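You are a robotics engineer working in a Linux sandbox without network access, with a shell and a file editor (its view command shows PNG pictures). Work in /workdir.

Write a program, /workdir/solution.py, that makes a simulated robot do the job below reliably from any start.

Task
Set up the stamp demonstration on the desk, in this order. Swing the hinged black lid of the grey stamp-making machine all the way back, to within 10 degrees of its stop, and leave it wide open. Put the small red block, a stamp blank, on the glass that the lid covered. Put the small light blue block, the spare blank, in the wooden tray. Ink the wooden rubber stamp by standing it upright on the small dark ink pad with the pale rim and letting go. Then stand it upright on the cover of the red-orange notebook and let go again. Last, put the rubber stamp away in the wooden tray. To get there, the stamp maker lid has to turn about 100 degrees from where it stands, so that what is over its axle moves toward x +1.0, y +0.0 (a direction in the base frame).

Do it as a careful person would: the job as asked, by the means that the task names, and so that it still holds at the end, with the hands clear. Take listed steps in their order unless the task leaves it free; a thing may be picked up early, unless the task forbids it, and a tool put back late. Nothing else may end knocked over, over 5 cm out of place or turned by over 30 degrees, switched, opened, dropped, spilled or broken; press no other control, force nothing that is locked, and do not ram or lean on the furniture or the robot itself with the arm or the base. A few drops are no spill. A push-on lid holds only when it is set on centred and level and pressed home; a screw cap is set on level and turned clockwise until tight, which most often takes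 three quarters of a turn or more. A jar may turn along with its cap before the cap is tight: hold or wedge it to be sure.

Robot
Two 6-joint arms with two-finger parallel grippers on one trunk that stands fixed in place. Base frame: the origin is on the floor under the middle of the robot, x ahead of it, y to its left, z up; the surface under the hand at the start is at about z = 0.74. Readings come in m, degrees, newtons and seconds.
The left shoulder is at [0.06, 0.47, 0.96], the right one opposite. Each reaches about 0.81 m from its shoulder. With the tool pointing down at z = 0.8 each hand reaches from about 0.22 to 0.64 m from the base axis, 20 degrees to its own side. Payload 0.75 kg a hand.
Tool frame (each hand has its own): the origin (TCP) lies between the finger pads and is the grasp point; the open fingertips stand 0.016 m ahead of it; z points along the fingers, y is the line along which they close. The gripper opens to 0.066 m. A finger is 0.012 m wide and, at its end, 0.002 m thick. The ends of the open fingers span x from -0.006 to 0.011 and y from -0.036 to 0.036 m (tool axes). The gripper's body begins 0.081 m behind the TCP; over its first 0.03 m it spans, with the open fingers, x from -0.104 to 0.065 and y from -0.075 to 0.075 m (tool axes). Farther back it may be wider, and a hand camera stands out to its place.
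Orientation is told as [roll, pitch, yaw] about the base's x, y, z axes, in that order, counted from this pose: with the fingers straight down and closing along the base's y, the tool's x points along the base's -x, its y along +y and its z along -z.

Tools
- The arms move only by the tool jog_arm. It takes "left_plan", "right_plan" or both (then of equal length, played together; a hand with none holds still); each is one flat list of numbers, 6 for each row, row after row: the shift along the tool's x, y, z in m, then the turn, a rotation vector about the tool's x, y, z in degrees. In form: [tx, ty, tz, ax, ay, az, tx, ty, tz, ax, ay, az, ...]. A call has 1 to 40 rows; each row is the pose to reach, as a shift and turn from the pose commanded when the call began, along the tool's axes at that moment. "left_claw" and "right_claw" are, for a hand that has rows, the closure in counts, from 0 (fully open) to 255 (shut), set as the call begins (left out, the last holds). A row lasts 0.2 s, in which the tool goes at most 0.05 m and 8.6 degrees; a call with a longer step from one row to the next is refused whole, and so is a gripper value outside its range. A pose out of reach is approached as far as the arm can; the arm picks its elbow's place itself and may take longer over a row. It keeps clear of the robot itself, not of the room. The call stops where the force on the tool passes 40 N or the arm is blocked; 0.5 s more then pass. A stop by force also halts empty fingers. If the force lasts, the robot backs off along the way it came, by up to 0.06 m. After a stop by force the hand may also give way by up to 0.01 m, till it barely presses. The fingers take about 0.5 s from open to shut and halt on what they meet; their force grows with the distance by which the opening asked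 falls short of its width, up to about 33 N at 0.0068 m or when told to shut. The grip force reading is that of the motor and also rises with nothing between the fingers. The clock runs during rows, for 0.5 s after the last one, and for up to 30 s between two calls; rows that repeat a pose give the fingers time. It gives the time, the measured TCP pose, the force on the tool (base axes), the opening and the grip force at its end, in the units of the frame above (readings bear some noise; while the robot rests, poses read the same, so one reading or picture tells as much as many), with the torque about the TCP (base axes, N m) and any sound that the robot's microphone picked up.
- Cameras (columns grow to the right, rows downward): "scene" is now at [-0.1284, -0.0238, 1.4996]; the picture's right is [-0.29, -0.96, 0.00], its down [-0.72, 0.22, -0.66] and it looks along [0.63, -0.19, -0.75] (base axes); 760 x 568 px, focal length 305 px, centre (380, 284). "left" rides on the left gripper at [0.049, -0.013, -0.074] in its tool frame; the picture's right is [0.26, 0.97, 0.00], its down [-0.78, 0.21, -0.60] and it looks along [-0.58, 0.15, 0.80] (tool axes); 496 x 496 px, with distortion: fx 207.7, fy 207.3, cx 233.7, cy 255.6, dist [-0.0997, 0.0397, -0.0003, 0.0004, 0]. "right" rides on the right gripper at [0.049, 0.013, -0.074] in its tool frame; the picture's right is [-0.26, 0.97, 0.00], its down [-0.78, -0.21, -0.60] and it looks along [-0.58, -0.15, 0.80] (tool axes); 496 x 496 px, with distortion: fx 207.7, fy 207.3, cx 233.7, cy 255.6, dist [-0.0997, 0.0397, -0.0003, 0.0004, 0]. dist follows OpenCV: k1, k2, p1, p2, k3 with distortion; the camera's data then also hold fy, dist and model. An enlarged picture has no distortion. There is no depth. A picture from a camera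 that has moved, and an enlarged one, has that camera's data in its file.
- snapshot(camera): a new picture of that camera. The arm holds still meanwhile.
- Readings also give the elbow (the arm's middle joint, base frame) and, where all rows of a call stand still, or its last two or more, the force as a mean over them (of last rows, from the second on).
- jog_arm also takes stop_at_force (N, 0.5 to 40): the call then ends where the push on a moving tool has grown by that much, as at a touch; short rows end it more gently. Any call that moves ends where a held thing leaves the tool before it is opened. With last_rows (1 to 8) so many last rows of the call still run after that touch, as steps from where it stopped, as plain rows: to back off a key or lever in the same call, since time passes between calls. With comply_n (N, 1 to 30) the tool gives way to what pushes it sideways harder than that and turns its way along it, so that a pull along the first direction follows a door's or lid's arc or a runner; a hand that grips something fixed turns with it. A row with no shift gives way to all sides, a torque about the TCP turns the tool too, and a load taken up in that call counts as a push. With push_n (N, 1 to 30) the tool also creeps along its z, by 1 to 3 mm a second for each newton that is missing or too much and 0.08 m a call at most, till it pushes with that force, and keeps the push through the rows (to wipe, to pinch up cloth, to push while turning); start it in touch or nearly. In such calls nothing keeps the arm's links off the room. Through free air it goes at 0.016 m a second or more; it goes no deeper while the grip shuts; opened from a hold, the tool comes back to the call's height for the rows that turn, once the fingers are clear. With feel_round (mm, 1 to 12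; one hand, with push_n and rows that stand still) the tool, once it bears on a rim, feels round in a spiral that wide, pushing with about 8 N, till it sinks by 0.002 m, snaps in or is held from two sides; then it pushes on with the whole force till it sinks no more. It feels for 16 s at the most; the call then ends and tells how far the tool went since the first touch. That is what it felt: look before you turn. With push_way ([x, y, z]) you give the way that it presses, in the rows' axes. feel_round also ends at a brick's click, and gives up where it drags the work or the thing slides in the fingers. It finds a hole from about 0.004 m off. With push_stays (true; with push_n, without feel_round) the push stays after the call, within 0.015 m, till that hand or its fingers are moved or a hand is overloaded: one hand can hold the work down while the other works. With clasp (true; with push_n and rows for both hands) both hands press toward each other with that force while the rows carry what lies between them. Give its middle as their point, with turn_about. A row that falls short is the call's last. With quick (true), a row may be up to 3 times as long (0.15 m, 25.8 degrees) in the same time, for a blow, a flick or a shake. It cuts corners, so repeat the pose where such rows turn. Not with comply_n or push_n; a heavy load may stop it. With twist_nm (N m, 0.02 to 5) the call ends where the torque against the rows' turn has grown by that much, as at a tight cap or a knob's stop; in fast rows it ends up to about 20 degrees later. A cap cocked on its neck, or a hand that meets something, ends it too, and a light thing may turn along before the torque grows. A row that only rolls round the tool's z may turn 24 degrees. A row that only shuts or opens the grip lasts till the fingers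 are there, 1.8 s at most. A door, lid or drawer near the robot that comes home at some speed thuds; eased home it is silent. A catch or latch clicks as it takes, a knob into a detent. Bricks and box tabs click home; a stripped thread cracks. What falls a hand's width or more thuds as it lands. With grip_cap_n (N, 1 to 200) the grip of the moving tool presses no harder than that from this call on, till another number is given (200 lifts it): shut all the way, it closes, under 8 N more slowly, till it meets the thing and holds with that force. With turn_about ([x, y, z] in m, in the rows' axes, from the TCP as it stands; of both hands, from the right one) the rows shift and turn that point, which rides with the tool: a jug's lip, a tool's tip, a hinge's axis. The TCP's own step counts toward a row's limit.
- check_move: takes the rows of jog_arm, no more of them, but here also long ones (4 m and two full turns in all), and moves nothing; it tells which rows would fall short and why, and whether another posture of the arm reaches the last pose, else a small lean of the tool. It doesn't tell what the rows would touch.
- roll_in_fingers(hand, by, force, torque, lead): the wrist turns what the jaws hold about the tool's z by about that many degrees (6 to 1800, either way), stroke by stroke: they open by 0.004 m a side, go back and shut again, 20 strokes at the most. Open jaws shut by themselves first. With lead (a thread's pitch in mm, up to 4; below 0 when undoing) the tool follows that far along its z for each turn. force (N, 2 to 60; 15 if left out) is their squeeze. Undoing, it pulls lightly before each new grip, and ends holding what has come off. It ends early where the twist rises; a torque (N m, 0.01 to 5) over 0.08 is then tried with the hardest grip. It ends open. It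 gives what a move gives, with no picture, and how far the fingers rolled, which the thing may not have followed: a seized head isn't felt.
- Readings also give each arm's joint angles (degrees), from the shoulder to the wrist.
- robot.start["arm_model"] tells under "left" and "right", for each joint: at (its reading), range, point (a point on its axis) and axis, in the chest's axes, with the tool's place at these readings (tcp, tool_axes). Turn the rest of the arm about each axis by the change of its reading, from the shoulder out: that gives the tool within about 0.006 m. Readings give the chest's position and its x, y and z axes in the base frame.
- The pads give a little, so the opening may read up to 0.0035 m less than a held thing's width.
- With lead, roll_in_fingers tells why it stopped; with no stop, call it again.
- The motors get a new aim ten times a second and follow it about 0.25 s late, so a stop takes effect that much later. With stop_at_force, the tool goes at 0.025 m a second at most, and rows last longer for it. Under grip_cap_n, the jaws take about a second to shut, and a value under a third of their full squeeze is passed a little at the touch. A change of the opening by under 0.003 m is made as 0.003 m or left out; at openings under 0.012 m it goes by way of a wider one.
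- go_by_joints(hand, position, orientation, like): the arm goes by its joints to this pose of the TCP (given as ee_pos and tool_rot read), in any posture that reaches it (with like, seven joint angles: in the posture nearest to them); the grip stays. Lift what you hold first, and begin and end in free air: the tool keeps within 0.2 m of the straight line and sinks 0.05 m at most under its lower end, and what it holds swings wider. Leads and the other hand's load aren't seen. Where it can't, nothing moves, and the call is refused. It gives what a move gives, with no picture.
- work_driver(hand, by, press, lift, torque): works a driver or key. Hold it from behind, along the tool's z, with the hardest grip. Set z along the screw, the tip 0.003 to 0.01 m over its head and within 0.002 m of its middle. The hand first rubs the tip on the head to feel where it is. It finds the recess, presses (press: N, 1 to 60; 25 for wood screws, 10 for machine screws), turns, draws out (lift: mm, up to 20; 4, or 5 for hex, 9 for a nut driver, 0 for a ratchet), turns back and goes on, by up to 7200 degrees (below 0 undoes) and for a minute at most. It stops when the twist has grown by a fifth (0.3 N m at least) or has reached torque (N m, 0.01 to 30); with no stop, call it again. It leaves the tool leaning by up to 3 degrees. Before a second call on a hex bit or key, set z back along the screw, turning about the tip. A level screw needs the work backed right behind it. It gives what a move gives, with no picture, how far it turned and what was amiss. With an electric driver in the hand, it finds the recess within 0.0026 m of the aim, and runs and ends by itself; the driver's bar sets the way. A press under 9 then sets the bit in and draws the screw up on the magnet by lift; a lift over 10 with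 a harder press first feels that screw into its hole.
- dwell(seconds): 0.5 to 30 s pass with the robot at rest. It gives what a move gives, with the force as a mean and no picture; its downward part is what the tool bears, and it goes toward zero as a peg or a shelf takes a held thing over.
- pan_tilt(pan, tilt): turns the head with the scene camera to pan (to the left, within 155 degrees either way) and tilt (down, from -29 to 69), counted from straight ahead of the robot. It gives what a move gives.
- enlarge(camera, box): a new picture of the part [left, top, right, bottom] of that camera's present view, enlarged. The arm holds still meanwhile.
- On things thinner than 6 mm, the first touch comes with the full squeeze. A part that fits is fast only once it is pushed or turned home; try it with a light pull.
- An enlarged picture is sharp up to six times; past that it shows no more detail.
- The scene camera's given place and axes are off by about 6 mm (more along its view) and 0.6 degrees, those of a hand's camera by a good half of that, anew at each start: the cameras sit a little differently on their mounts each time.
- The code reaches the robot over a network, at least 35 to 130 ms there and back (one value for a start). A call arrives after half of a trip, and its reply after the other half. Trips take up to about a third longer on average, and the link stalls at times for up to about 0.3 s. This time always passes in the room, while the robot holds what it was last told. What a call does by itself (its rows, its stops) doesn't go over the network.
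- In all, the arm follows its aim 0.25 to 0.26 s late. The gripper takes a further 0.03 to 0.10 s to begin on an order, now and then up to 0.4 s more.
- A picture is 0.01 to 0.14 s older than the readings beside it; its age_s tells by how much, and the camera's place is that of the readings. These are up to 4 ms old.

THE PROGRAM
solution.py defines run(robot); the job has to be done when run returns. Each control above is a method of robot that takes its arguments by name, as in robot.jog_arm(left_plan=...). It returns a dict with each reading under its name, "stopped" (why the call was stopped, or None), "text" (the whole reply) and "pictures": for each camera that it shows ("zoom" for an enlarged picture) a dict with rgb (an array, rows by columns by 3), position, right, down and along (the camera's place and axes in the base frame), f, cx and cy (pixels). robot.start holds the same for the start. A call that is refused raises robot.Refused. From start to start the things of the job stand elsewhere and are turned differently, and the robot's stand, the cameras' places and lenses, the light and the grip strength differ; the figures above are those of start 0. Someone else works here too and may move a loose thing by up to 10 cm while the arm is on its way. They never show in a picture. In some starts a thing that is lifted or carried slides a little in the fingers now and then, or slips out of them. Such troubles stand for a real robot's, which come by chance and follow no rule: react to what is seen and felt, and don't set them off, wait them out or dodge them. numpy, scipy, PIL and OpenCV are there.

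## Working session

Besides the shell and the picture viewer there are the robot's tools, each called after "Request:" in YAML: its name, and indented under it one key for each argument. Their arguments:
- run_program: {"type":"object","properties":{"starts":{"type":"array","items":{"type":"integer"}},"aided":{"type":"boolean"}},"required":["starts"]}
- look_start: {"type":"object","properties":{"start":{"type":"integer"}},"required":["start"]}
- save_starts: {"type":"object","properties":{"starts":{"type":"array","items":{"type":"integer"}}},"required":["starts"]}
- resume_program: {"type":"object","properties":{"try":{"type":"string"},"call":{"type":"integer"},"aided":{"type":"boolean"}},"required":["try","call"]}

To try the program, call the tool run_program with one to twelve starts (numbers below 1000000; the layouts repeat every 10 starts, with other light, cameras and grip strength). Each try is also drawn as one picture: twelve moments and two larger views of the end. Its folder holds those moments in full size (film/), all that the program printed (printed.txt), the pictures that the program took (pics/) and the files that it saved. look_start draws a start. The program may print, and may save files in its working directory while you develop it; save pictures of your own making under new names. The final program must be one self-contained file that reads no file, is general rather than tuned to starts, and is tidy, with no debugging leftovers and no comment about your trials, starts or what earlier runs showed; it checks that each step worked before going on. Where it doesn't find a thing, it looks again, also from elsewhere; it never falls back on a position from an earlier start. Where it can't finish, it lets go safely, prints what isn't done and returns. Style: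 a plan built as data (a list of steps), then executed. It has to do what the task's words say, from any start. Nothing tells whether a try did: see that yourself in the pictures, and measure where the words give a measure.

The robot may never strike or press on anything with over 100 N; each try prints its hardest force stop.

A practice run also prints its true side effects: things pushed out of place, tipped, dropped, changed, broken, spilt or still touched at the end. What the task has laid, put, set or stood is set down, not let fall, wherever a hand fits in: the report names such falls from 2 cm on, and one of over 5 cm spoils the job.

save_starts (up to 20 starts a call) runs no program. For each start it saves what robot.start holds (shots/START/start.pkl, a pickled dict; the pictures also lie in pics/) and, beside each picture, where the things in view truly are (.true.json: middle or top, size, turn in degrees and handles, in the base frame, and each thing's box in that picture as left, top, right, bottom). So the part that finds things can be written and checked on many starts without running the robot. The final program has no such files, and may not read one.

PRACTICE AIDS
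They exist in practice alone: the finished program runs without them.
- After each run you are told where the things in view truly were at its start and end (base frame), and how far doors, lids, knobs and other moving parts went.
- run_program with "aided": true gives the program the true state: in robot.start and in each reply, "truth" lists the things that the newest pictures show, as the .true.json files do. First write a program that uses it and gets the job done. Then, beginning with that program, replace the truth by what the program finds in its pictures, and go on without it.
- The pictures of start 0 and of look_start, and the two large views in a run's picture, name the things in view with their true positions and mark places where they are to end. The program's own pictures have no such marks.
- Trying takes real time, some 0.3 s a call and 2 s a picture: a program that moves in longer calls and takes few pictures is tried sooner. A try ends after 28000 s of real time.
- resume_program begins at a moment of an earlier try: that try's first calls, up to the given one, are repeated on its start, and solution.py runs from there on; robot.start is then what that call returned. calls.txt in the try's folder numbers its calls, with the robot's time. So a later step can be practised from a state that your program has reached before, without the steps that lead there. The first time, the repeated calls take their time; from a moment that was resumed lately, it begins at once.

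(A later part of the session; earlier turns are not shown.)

Request:
run_program:
  starts: [450,451,452,453,454,455,456,457,458,459,465,467]
  aided: true

```text
start 450: the program ran to its end; ended at 326 s after 222 calls; force stops 0; side effects: none; picture: runs/025_start450/film.png
truly, at the start (base frame, m): stamp maker lid middle [0.571, -0.13, 0.872], turned to -0.0 degrees (shut 0.0, open 100.0); self-inking stamp blank middle [0.465, -0.306, 0.759], turned 7.0 degrees; self-inking stamp blank middle [0.641, -0.313, 0.759], turned 49.0 degrees; finished work tray middle [0.531, 0.137, 0.752], turned -152.0 degrees; rubber stamp middle [0.375, -0.398, 0.777], turned -167.0 degrees; ink pad middle [0.31, -0.011, 0.747], turned 114.0 degrees; pocket notebook middle [0.276, -0.224, 0.744], turned -179.0 degrees; flash key of the stamp maker middle [0.48, -0.218, 0.835], slid to -0.0 (shut 0.0, open 0.004); order clipboard middle [0.39, 0.39, 0.744], turned -90.0 degrees
truly, at the end (base frame, m): stamp maker lid middle [0.661, -0.13, 0.983], turned to 100.0 degrees (shut 0.0, open 100.0); self-inking stamp blank middle [0.579, -0.127, 0.851], turned 0.0 degrees; stamp maker glass top [0.58, -0.13, 0.832], turned -90.0 degrees; self-inking stamp blank middle [0.496, 0.117, 0.764], turned 118.0 degrees; finished work tray middle [0.531, 0.137, 0.752], turned -152.0 degrees; rubber stamp middle [0.565, 0.155, 0.782], turned -153.0 degrees; ink pad middle [0.309, -0.012, 0.747], turned 115.0 degrees; pocket notebook middle [0.277, -0.223, 0.744], turned -179.0 degrees; order clipboard middle [0.39, 0.39, 0.744], turned -90.0 degrees; flash key of the stamp maker middle [0.48, -0.218, 0.835], slid to -0.0 (shut 0.0, open 0.004); invitation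 sample album middle [0.402, 0.765, 0.762], turned -98.0 degrees
truly, parts that move: stamp maker lid turns from 0 (shut) to 100 (open) degrees: -0 at the start, -0 to 100 on the way, 100 at the end; flash key of the stamp maker slides from 0 (shut) to 4 (open) mm: -0 at the start, -0 to -0 on the way, -0 at the end; stamp maker power switch turns from -25 (shut) to 25 (open) degrees: -25 at the start, -25 to -25 on the way, -25 at the end
looks 102 real 878s
red bl h-0/-0 t3 blue b h0/-2 t1 blue b h-1/0 t1 rubber h4/3 t1 rubber h2/1 t1 rubber h-0/-2 t4

start 451: the program ran to its end; ended at 365 s after 249 calls; force stops 0; side effects: none; picture: runs/025_start451/film.png
truly, at the start (base frame, m): stamp maker lid middle [0.521, -0.08, 0.872], turned to -0.0 degrees (shut 0.0, open 100.0); self-inking stamp blank middle [0.387, -0.251, 0.759], turned 168.0 degrees; self-inking stamp blank middle [0.562, -0.242, 0.759], turned -77.0 degrees; finished work tray middle [0.537, 0.138, 0.752], turned 175.0 degrees; rubber stamp middle [0.304, -0.282, 0.777], turned -23.0 degrees; ink pad middle [0.235, 0.229, 0.747], turned -15.0 degrees; pocket notebook middle [0.301, -0.114, 0.744], turned -31.0 degrees; flash key of the stamp maker middle [0.43, -0.168, 0.835], slid to -0.0 (shut 0.0, open 0.004); stamp maker power switch middle [0.54, 0.012, 0.85], turned to -25.0 degrees (shut -25.0, open 25.0)
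truly, at the end (base frame, m): stamp maker lid middle [0.609, -0.08, 0.983], turned to 98.8 degrees (shut 0.0, open 100.0); self-inking stamp blank middle [0.529, -0.078, 0.851], turned -1.0 degrees; stamp maker glass top [0.53, -0.08, 0.832], turned -90.0 degrees; self-inking stamp blank middle [0.497, 0.14, 0.764], turned -94.0 degrees; finished work tray middle [0.538, 0.137, 0.752], turned 176.0 degrees; rubber stamp middle [0.578, 0.133, 0.782], turned 8.0 degrees; ink pad middle [0.236, 0.228, 0.747], turned -15.0 degrees; pocket notebook middle [0.301, -0.114, 0.744], turned -31.0 degrees; order clipboard middle [0.34, 0.44, 0.744], turned -90.0 degrees; flash key of the stamp maker middle [0.43, -0.168, 0.835], slid to -0.0 (shut 0.0, open 0.004)
truly, parts that move: stamp maker lid turns from 0 (shut) to 100 (open) degrees: -0 at the start, -0 to 98.8 on the way, 98.8 at the end; flash key of the stamp maker slides from 0 (shut) to 4 (open) mm: -0 at the start, -0 to -0 on the way, -0 at the end; stamp maker power switch turns from -25 (shut) to 25 (open) degrees: -25 at the start, -25 to -25 on the way, -25 at the end
looks 116 real 1083s
red bl h-0/1 t3 blue b h0/1 t0 blue b h-1/1 t2 rubber h0/-2 t1 rubber h2/3 t1 rubber h1/3 t0 rubber h1/1 t0

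start 452: the program ran to its end; ended at 386 s after 233 calls; force stops 0; side effects: none; picture: runs/025_start452/film.png
truly, at the start (base frame, m): stamp maker lid middle [0.571, -0.08, 0.872], turned to -0.0 degrees (shut 0.0, open 100.0); self-inking stamp blank middle [0.597, -0.251, 0.759], turned 104.0 degrees; self-inking stamp blank middle [0.702, -0.328, 0.759], turned -106.0 degrees; finished work tray middle [0.521, 0.149, 0.752], turned 33.0 degrees; rubber stamp middle [0.42, -0.266, 0.777], turned 179.0 degrees; ink pad middle [0.352, 0.031, 0.747], turned -73.0 degrees; pocket notebook middle [0.265, -0.134, 0.744], turned 43.0 degrees; flash key of the stamp maker middle [0.48, -0.168, 0.835], slid to -0.0 (shut 0.0, open 0.004); order clipboard middle [0.39, 0.44, 0.744], turned -90.0 degrees
truly, at the end (base frame, m): stamp maker lid middle [0.658, -0.08, 0.983], turned to 98.2 degrees (shut 0.0, open 100.0); self-inking stamp blank middle [0.582, -0.078, 0.851], turned 0.0 degrees; stamp maker glass top [0.58, -0.08, 0.832], turned -90.0 degrees; self-inking stamp blank middle [0.56, 0.171, 0.764], turned -56.0 degrees; finished work tray middle [0.524, 0.148, 0.752], turned 34.0 degrees; rubber stamp middle [0.491, 0.124, 0.782], turned 23.0 degrees; ink pad middle [0.352, 0.03, 0.747], turned -73.0 degrees; pocket notebook middle [0.265, -0.133, 0.744], turned 44.0 degrees; order clipboard middle [0.39, 0.44, 0.744], turned -90.0 degrees; flash key of the stamp maker middle [0.48, -0.168, 0.835], slid to -0.0 (shut 0.0, open 0.004)
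truly, parts that move: stamp maker lid turns from 0 (shut) to 100 (open) degrees: -0 at the start, -0 to 98.2 on the way, 98.2 at the end; flash key of the stamp maker slides from 0 (shut) to 4 (open) mm: -0 at the start, -0 to -0 on the way, -0 at the end; stamp maker power switch turns from -25 (shut) to 25 (open) degrees: -25 at the start, -25 to -25 on the way, -25 at the end
looks 103 real 1110s
red bl h1/-1 t1 blue b h-1/5 t6 blue b h1/-3 t1 rubber h3/1 t3 rubber h1/-0 t0 rubber h-0/1 t2

start 453: the program ran to its end; ended at 427 s after 229 calls; force stops 0; side effects: none; picture: runs/025_start453/film.png
truly, at the start (base frame, m): stamp maker lid middle [0.521, -0.08, 0.872], turned to -0.0 degrees (shut 0.0, open 100.0); self-inking stamp blank middle [0.46, -0.319, 0.759], turned 108.0 degrees; self-inking stamp blank middle [0.617, -0.315, 0.759], turned 8.0 degrees; finished work tray middle [0.56, 0.21, 0.752], turned 93.0 degrees; rubber stamp middle [0.387, -0.354, 0.777], turned -127.0 degrees; ink pad middle [0.219, 0.068, 0.747], turned 103.0 degrees; pocket notebook middle [0.227, -0.146, 0.744], turned -19.0 degrees; flash key of the stamp maker middle [0.43, -0.168, 0.835], slid to -0.0 (shut 0.0, open 0.004); order clipboard middle [0.34, 0.44, 0.744], turned -90.0 degrees
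truly, at the end (base frame, m): stamp maker lid middle [0.61, -0.08, 0.983], turned to 99.2 degrees (shut 0.0, open 100.0); self-inking stamp blank middle [0.53, -0.079, 0.851], turned -180.0 degrees; stamp maker glass top [0.53, -0.08, 0.832], turned -90.0 degrees; self-inking stamp blank middle [0.564, 0.248, 0.764], turned 4.0 degrees; finished work tray middle [0.564, 0.208, 0.752], turned 93.0 degrees; rubber stamp middle [0.567, 0.17, 0.782], turned 82.0 degrees; ink pad middle [0.219, 0.067, 0.747], turned 103.0 degrees; pocket notebook middle [0.226, -0.145, 0.744], turned -19.0 degrees; order clipboard middle [0.34, 0.44, 0.744], turned -90.0 degrees; flash key of the stamp maker middle [0.43, -0.168, 0.835], slid to -0.0 (shut 0.0, open 0.004); stamp offer sign middle [0.76, 0.402, 1.05], turned -78.0 degrees
truly, parts that move: stamp maker lid turns from 0 (shut) to 100 (open) degrees: -0 at the start, -0 to 99.2 on the way, 99.2 at the end; flash key of the stamp maker slides from 0 (shut) to 4 (open) mm: -0 at the start, -0 to -0 on the way, -0 at the end; stamp maker power switch turns from -25 (shut) to 25 (open) degrees: -25 at the start, -25 to -25 on the way, -25 at the end
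looks 105 real 1216s
red bl h-0/1 t2 blue b h0/-0 t1 blue b h0/2 t3 rubber h4/2 t3 rubber h3/-1 t3 rubber h-0/0 t0
put the blue blank in the tray: the blue blank has been moved

start 454: the program ran to its end; ended at 355 s after 256 calls; force stops 0; side effects: none; picture: runs/025_start454/film.png
truly, at the start (base frame, m): stamp maker lid middle [0.571, -0.13, 0.872], turned to -0.0 degrees (shut 0.0, open 100.0); self-inking stamp blank middle [0.518, -0.432, 0.759], turned 162.0 degrees; self-inking stamp blank middle [0.651, -0.359, 0.759], turned 82.0 degrees; finished work tray middle [0.567, 0.144, 0.752], turned 7.0 degrees; rubber stamp middle [0.423, -0.454, 0.777], turned -162.0 degrees; ink pad middle [0.343, -0.048, 0.747], turned -136.0 degrees; pocket notebook middle [0.287, -0.187, 0.744], turned 115.0 degrees; flash key of the stamp maker middle [0.48, -0.218, 0.835], slid to -0.0 (shut 0.0, open 0.004); order clipboard middle [0.39, 0.39, 0.744], turned -90.0 degrees
truly, at the end (base frame, m): stamp maker lid middle [0.661, -0.13, 0.983], turned to 100.0 degrees (shut 0.0, open 100.0); self-inking stamp blank middle [0.582, -0.125, 0.851], turned 180.0 degrees; stamp maker glass top [0.58, -0.13, 0.832], turned -90.0 degrees; self-inking stamp blank middle [0.53, 0.139, 0.764], turned 97.0 degrees; finished work tray middle [0.568, 0.143, 0.752], turned 7.0 degrees; rubber stamp middle [0.603, 0.15, 0.782], turned -163.0 degrees; ink pad middle [0.343, -0.048, 0.747], turned -136.0 degrees; pocket notebook middle [0.288, -0.186, 0.744], turned 115.0 degrees; order clipboard middle [0.39, 0.39, 0.744], turned -90.0 degrees; flash key of the stamp maker middle [0.48, -0.218, 0.835], slid to -0.0 (shut 0.0, open 0.004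); invitation sample album middle [0.402, 0.765, 0.762], turned -98.0 degrees
truly, parts that move: stamp maker lid turns from 0 (shut) to 100 (open) degrees: -0 at the start, -0 to 100 on the way, 100 at the end; flash key of the stamp maker slides from 0 (shut) to 4 (open) mm: -0 at the start, -0 to -0 on the way, -0 at the end; stamp maker power switch turns from -25 (shut) to 25 (open) degrees: -25 at the start, -25 to -25 on the way, -25 at the end
looks 117 real 953s
red bl h0/0 t0 red bl h-0/-1 t3 blue b h0/-2 t0 blue b h-0/-1 t2 rubber h1/1 t1 rubber h1/2 t2 rubber h-0/1 t4

start 455: the program ran to its end; ended at 505 s after 240 calls; force stops 0; side effects: none; picture: runs/025_start455/film.png
truly, at the start (base frame, m): stamp maker lid middle [0.571, -0.08, 0.872], turned to -0.0 degrees (shut 0.0, open 100.0); self-inking stamp blank middle [0.631, -0.289, 0.759], turned 171.0 degrees; self-inking stamp blank middle [0.673, -0.372, 0.759], turned -134.0 degrees; finished work tray middle [0.515, 0.129, 0.752], turned -163.0 degrees; rubber stamp middle [0.426, -0.341, 0.777], turned -152.0 degrees; ink pad middle [0.229, 0.086, 0.747], turned 102.0 degrees; pocket notebook middle [0.337, -0.094, 0.744], turned 132.0 degrees; flash key of the stamp maker middle [0.48, -0.168, 0.835], slid to -0.0 (shut 0.0, open 0.004); order clipboard middle [0.39, 0.44, 0.744], turned -90.0 degrees
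truly, at the end (base frame, m): stamp maker lid middle [0.656, -0.08, 0.983], turned to 96.5 degrees (shut 0.0, open 100.0); self-inking stamp blank middle [0.58, -0.08, 0.851], turned 8.0 degrees; stamp maker glass top [0.58, -0.08, 0.832], turned -90.0 degrees; self-inking stamp blank middle [0.479, 0.115, 0.764], turned -73.0 degrees; finished work tray middle [0.517, 0.128, 0.752], turned -163.0 degrees; rubber stamp middle [0.556, 0.139, 0.782], turned 27.0 degrees; ink pad middle [0.229, 0.087, 0.747], turned 102.0 degrees; pocket notebook middle [0.337, -0.095, 0.744], turned 132.0 degrees; order clipboard middle [0.39, 0.44, 0.744], turned -90.0 degrees; flash key of the stamp maker middle [0.48, -0.168, 0.835], slid to -0.0 (shut 0.0, open 0.004)
truly, parts that move: stamp maker lid turns from 0 (shut) to 100 (open) degrees: -0 at the start, -0 to 96.5 on the way, 96.5 at the end; flash key of the stamp maker slides from 0 (shut) to 4 (open) mm: -0 at the start, -0 to -0 on the way, -0 at the end; stamp maker power switch turns from -25 (shut) to 25 (open) degrees: -25 at the start, -25 to -25 on the way, -25 at the end
looks 107 real 1257s
red bl h-0/1 t5 blue b h0/2 t1 blue b h-0/0 t2 rubber h-0/3 t3 rubber h1/3 t2 rubber h-1/1 t3
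put the red blank on the glass: the red blank has been moved

start 456: the program ran to its end; ended at 476 s after 213 calls; force stops 0; side effects: none; picture: runs/025_start456/film.png
truly, at the start (base frame, m): stamp maker lid middle [0.571, -0.13, 0.872], turned to -0.0 degrees (shut 0.0, open 100.0); self-inking stamp blank middle [0.45, -0.461, 0.759], turned 47.0 degrees; self-inking stamp blank middle [0.638, -0.461, 0.759], turned -45.0 degrees; finished work tray middle [0.532, 0.189, 0.752], turned 4.0 degrees; rubber stamp middle [0.426, -0.327, 0.777], turned -118.0 degrees; ink pad middle [0.383, -0.051, 0.747], turned 153.0 degrees; pocket notebook middle [0.274, -0.268, 0.744], turned -68.0 degrees; flash key of the stamp maker middle [0.48, -0.218, 0.835], slid to -0.0 (shut 0.0, open 0.004); order clipboard middle [0.39, 0.39, 0.744], turned -90.0 degrees
truly, at the end (base frame, m): stamp maker lid middle [0.656, -0.13, 0.983], turned to 96.8 degrees (shut 0.0, open 100.0); self-inking stamp blank middle [0.582, -0.127, 0.851], turned -180.0 degrees; stamp maker glass top [0.58, -0.13, 0.832], turned -90.0 degrees; self-inking stamp blank middle [0.638, -0.461, 0.759], turned -45.0 degrees; finished work tray middle [0.532, 0.189, 0.752], turned 4.0 degrees; rubber stamp middle [0.426, -0.327, 0.777], turned -118.0 degrees; ink pad middle [0.383, -0.051, 0.747], turned 153.0 degrees; pocket notebook middle [0.274, -0.268, 0.744], turned -68.0 degrees; order clipboard middle [0.411, 0.387, 0.744], turned -90.0 degrees; flash key of the stamp maker middle [0.48, -0.218, 0.835], slid to -0.0 (shut 0.0, open 0.004); invitation sample album middle [0.402, 0.765, 0.762], turned -98.0 degrees
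truly, parts that move: stamp maker lid turns from 0 (shut) to 100 (open) degrees: -0 at the start, -0 to 96.9 on the way, 96.8 at the end; flash key of the stamp maker slides from 0 (shut) to 4 (open) mm: -0 at the start, -0 to -0 on the way, -0 at the end; stamp maker power switch turns from -25 (shut) to 25 (open) degrees: -25 at the start, -25 to -25 on the way, -25 at the end
looks 107 real 1132s
red bl h-0/-0 t4
put the blue blank in the tray: the blue blank is no longer where it was
put the blue blank in the tray: the blue blank is no longer where it was
put the blue blank in the tray: the blue blank has been moved
put the blue blank in the tray: the blue blank is no longer where it was
put the blue blank in the tray: the fingers did not get a good hold of the blue blank
put the blue blank in the tray: the fingers did not get a good hold of the blue blank
put the blue blank in the tray: the blue blank is no longer where it was
put the blue blank in the tray: the blue blank has been moved
put the blue blank in the tray: the fingers did not get a good hold of the blue blank
put the blue blank in the tray: the blue blank is no longer where it was
not done: put the blue blank in the tray
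not done: put the rubber stamp on the ink pad
not done: put the rubber stamp on the notebook
not done: put the rubber stamp in the tray

start 457: the program ran to its end; ended at 344 s after 240 calls; force stops 0; side effects: none; picture: runs/025_start457/film.png
truly, at the start (base frame, m): stamp maker lid middle [0.571, -0.13, 0.872], turned to -0.0 degrees (shut 0.0, open 100.0); self-inking stamp blank middle [0.477, -0.441, 0.759], turned 43.0 degrees; self-inking stamp blank middle [0.487, -0.297, 0.759], turned 51.0 degrees; finished work tray middle [0.504, 0.116, 0.752], turned -19.0 degrees; rubber stamp middle [0.36, -0.369, 0.777], turned -6.0 degrees; ink pad middle [0.25, 0.142, 0.747], turned -87.0 degrees; pocket notebook middle [0.283, -0.21, 0.744], turned -90.0 degrees; flash key of the stamp maker middle [0.48, -0.218, 0.835], slid to -0.0 (shut 0.0, open 0.004); order clipboard middle [0.39, 0.39, 0.744], turned -90.0 degrees
truly, at the end (base frame, m): stamp maker lid middle [0.659, -0.13, 0.983], turned to 98.3 degrees (shut 0.0, open 100.0); self-inking stamp blank middle [0.581, -0.133, 0.851], turned -180.0 degrees; stamp maker glass top [0.58, -0.13, 0.832], turned -90.0 degrees; self-inking stamp blank middle [0.47, 0.127, 0.764], turned 71.0 degrees; finished work tray middle [0.505, 0.115, 0.752], turned -19.0 degrees; rubber stamp middle [0.544, 0.1, 0.782], turned -9.0 degrees; ink pad middle [0.25, 0.143, 0.747], turned -87.0 degrees; pocket notebook middle [0.283, -0.21, 0.744], turned -90.0 degrees; order clipboard middle [0.39, 0.39, 0.744], turned -90.0 degrees; flash key of the stamp maker middle [0.48, -0.218, 0.835], slid to -0.0 (shut 0.0, open 0.004); invitation sample album middle [0.402, 0.765, 0.762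], turned -98.0 degrees
truly, parts that move: stamp maker lid turns from 0 (shut) to 100 (open) degrees: -0 at the start, -0 to 98.3 on the way, 98.3 at the end; flash key of the stamp maker slides from 0 (shut) to 4 (open) mm: -0 at the start, -0 to -0 on the way, -0 at the end; stamp maker power switch turns from -25 (shut) to 25 (open) degrees: -25 at the start, -25 to -25 on the way, -25 at the end
looks 109 real 952s
red bl h-0/-1 t3 blue b h0/-2 t0 blue b h-0/-0 t3 rubber h5/4 t2 rubber h2/2 t1 rubber h-1/1 t1
put the red blank on the glass: the red blank has been moved

start 458: the program ran to its end; ended at 380 s after 231 calls; force stops 0; side effects: none; picture: runs/025_start458/film.png
truly, at the start (base frame, m): stamp maker lid middle [0.571, -0.13, 0.872], turned to -0.0 degrees (shut 0.0, open 100.0); self-inking stamp blank middle [0.483, -0.287, 0.759], turned -41.0 degrees; self-inking stamp blank middle [0.622, -0.457, 0.759], turned 153.0 degrees; finished work tray middle [0.521, 0.121, 0.752], turned 176.0 degrees; rubber stamp middle [0.379, -0.344, 0.777], turned -115.0 degrees; ink pad middle [0.283, 0.08, 0.747], turned 150.0 degrees; pocket notebook middle [0.338, -0.175, 0.744], turned -84.0 degrees; flash key of the stamp maker middle [0.48, -0.218, 0.835], slid to -0.0 (shut 0.0, open 0.004); order clipboard middle [0.39, 0.39, 0.744], turned -90.0 degrees
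truly, at the end (base frame, m): stamp maker lid middle [0.659, -0.13, 0.983], turned to 98.4 degrees (shut 0.0, open 100.0); self-inking stamp blank middle [0.58, -0.13, 0.851], turned 178.0 degrees; stamp maker glass top [0.58, -0.13, 0.832], turned -90.0 degrees; self-inking stamp blank middle [0.482, 0.123, 0.764], turned -94.0 degrees; finished work tray middle [0.522, 0.12, 0.752], turned 176.0 degrees; rubber stamp middle [0.561, 0.116, 0.782], turned 6.0 degrees; ink pad middle [0.282, 0.08, 0.747], turned 150.0 degrees; pocket notebook middle [0.338, -0.175, 0.744], turned -84.0 degrees; order clipboard middle [0.39, 0.39, 0.744], turned -90.0 degrees; flash key of the stamp maker middle [0.48, -0.218, 0.835], slid to -0.0 (shut 0.0, open 0.004); invitation sample album middle [0.402, 0.765, 0.762], turned -98.0 degrees
truly, parts that move: stamp maker lid turns from 0 (shut) to 100 (open) degrees: -0 at the start, -0 to 98.4 on the way, 98.4 at the end; flash key of the stamp maker slides from 0 (shut) to 4 (open) mm: -0 at the start, -0 to -0 on the way, -0 at the end; stamp maker power switch turns from -25 (shut) to 25 (open) degrees: -25 at the start, -25 to -25 on the way, -25 at the end
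looks 105 real 993s
red bl h-0/-1 t1 blue b h0/2 t2 blue b h-0/1 t1 rubber h2/1 t0 rubber h1/2 t2 rubber h-0/-2 t0

start 459: the program ran to its end; ended at 376 s after 231 calls; force stops 0; side effects: none; picture: runs/025_start459/film.png
truly, at the start (base frame, m): stamp maker lid middle [0.521, -0.08, 0.872], turned to -0.0 degrees (shut 0.0, open 100.0); self-inking stamp blank middle [0.481, -0.236, 0.759], turned -134.0 degrees; self-inking stamp blank middle [0.712, -0.305, 0.759], turned 70.0 degrees; finished work tray middle [0.513, 0.16, 0.752], turned 96.0 degrees; rubber stamp middle [0.399, -0.277, 0.777], turned -41.0 degrees; ink pad middle [0.322, 0.165, 0.747], turned 70.0 degrees; pocket notebook middle [0.285, -0.113, 0.744], turned -175.0 degrees; flash key of the stamp maker middle [0.43, -0.168, 0.835], slid to -0.0 (shut 0.0, open 0.004); order clipboard middle [0.34, 0.44, 0.744], turned -90.0 degrees
truly, at the end (base frame, m): stamp maker lid middle [0.607, -0.08, 0.983], turned to 97.3 degrees (shut 0.0, open 100.0); self-inking stamp blank middle [0.529, -0.079, 0.851], turned -179.0 degrees; stamp maker glass top [0.53, -0.08, 0.832], turned -90.0 degrees; self-inking stamp blank middle [0.522, 0.119, 0.764], turned 7.0 degrees; finished work tray middle [0.515, 0.159, 0.752], turned 96.0 degrees; rubber stamp middle [0.508, 0.197, 0.782], turned -93.0 degrees; ink pad middle [0.322, 0.168, 0.747], turned 70.0 degrees; pocket notebook middle [0.285, -0.112, 0.744], turned -175.0 degrees; order clipboard middle [0.34, 0.44, 0.744], turned -90.0 degrees; flash key of the stamp maker middle [0.43, -0.168, 0.835], slid to -0.0 (shut 0.0, open 0.004); stamp offer sign middle [0.76, 0.402, 1.05], turned -78.0 degrees
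truly, parts that move: stamp maker lid turns from 0 (shut) to 100 (open) degrees: -0 at the start, -0 to 97.3 on the way, 97.3 at the end; flash key of the stamp maker slides from 0 (shut) to 4 (open) mm: -0 at the start, -0 to -0 on the way, -0 at the end; stamp maker power switch turns from -25 (shut) to 25 (open) degrees: -25 at the start, -25 to -25 on the way, -25 at the end
looks 105 real 996s
red bl h-0/-1 t1 blue b h0/2 t1 blue b h-0/-0 t2 rubber h2/3 t2 rubber h2/2 t2 rubber h-1/-1 t3

start 465: the program ran to its end; ended at 434 s after 232 calls; force stops 0; side effects: none; picture: runs/025_start465/film.png
truly, at the start (base frame, m): stamp maker lid middle [0.571, -0.08, 0.872], turned to -0.0 degrees (shut 0.0, open 100.0); self-inking stamp blank middle [0.631, -0.289, 0.759], turned 171.0 degrees; self-inking stamp blank middle [0.673, -0.372, 0.759], turned -134.0 degrees; finished work tray middle [0.515, 0.129, 0.752], turned -163.0 degrees; rubber stamp middle [0.426, -0.341, 0.777], turned -152.0 degrees; ink pad middle [0.229, 0.086, 0.747], turned 102.0 degrees; pocket notebook middle [0.337, -0.094, 0.744], turned 132.0 degrees; flash key of the stamp maker middle [0.48, -0.168, 0.835], slid to -0.0 (shut 0.0, open 0.004)
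truly, at the end (base frame, m): stamp maker lid middle [0.658, -0.08, 0.983], turned to 98.3 degrees (shut 0.0, open 100.0); self-inking stamp blank middle [0.583, -0.082, 0.851], turned -179.0 degrees; stamp maker glass top [0.58, -0.08, 0.832], turned -90.0 degrees; self-inking stamp blank middle [0.48, 0.116, 0.764], turned -73.0 degrees; finished work tray middle [0.516, 0.128, 0.752], turned -163.0 degrees; rubber stamp middle [0.558, 0.137, 0.782], turned -152.0 degrees; ink pad middle [0.229, 0.088, 0.747], turned 102.0 degrees; pocket notebook middle [0.337, -0.094, 0.744], turned 132.0 degrees; order clipboard middle [0.39, 0.44, 0.744], turned -90.0 degrees; flash key of the stamp maker middle [0.48, -0.168, 0.835], slid to -0.0 (shut 0.0, open 0.004)
truly, parts that move: stamp maker lid turns from 0 (shut) to 100 (open) degrees: -0 at the start, -0 to 98.3 on the way, 98.3 at the end; flash key of the stamp maker slides from 0 (shut) to 4 (open) mm: -0 at the start, -0 to -0 on the way, -0 at the end; stamp maker power switch turns from -25 (shut) to 25 (open) degrees: -25 at the start, -25 to -25 on the way, -25 at the end
looks 104 real 1151s
red bl h-0/-2 t1 blue b h0/1 t1 blue b h-0/-1 t0 rubber h0/3 t3 rubber h1/2 t0 rubber h-1/3 t2

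start 467: the program ran to its end; ended at 370 s after 229 calls; force stops 0; side effects: none; picture: runs/025_start467/film.png
truly, at the start (base frame, m): stamp maker lid middle [0.571, -0.13, 0.872], turned to -0.0 degrees (shut 0.0, open 100.0); self-inking stamp blank middle [0.477, -0.441, 0.759], turned 43.0 degrees; self-inking stamp blank middle [0.487, -0.297, 0.759], turned 51.0 degrees; finished work tray middle [0.504, 0.116, 0.752], turned -19.0 degrees; rubber stamp middle [0.36, -0.369, 0.777], turned -6.0 degrees; ink pad middle [0.25, 0.142, 0.747], turned -87.0 degrees; pocket notebook middle [0.283, -0.21, 0.744], turned -90.0 degrees; flash key of the stamp maker middle [0.48, -0.218, 0.835], slid to -0.0 (shut 0.0, open 0.004); order clipboard middle [0.39, 0.39, 0.744], turned -90.0 degrees
truly, at the end (base frame, m): stamp maker lid middle [0.66, -0.13, 0.983], turned to 99.4 degrees (shut 0.0, open 100.0); self-inking stamp blank middle [0.582, -0.126, 0.851], turned -180.0 degrees; stamp maker glass top [0.58, -0.13, 0.832], turned -90.0 degrees; self-inking stamp blank middle [0.467, 0.126, 0.764], turned 71.0 degrees; finished work tray middle [0.504, 0.116, 0.752], turned -19.0 degrees; rubber stamp middle [0.543, 0.102, 0.782], turned -10.0 degrees; ink pad middle [0.25, 0.143, 0.747], turned -88.0 degrees; pocket notebook middle [0.283, -0.209, 0.744], turned -90.0 degrees; order clipboard middle [0.39, 0.39, 0.744], turned -90.0 degrees; flash key of the stamp maker middle [0.48, -0.218, 0.835], slid to -0.0 (shut 0.0, open 0.004); invitation sample album middle [0.402, 0.765, 0.762], turned -98.0 degrees
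truly, parts that move: stamp maker lid turns from 0 (shut) to 100 (open) degrees: -0 at the start, -0 to 99.4 on the way, 99.4 at the end; flash key of the stamp maker slides from 0 (shut) to 4 (open) mm: -0 at the start, -0 to -0 on the way, -0 at the end; stamp maker power switch turns from -25 (shut) to 25 (open) degrees: -25 at the start, -25 to -25 on the way, -25 at the end
looks 106 real 1091s
red bl h-0/-0 t3 blue b h0/-2 t0 blue b h0/0 t1 rubber h5/4 t1 rubber h2/1 t1 rubber h-1/2 t2
```

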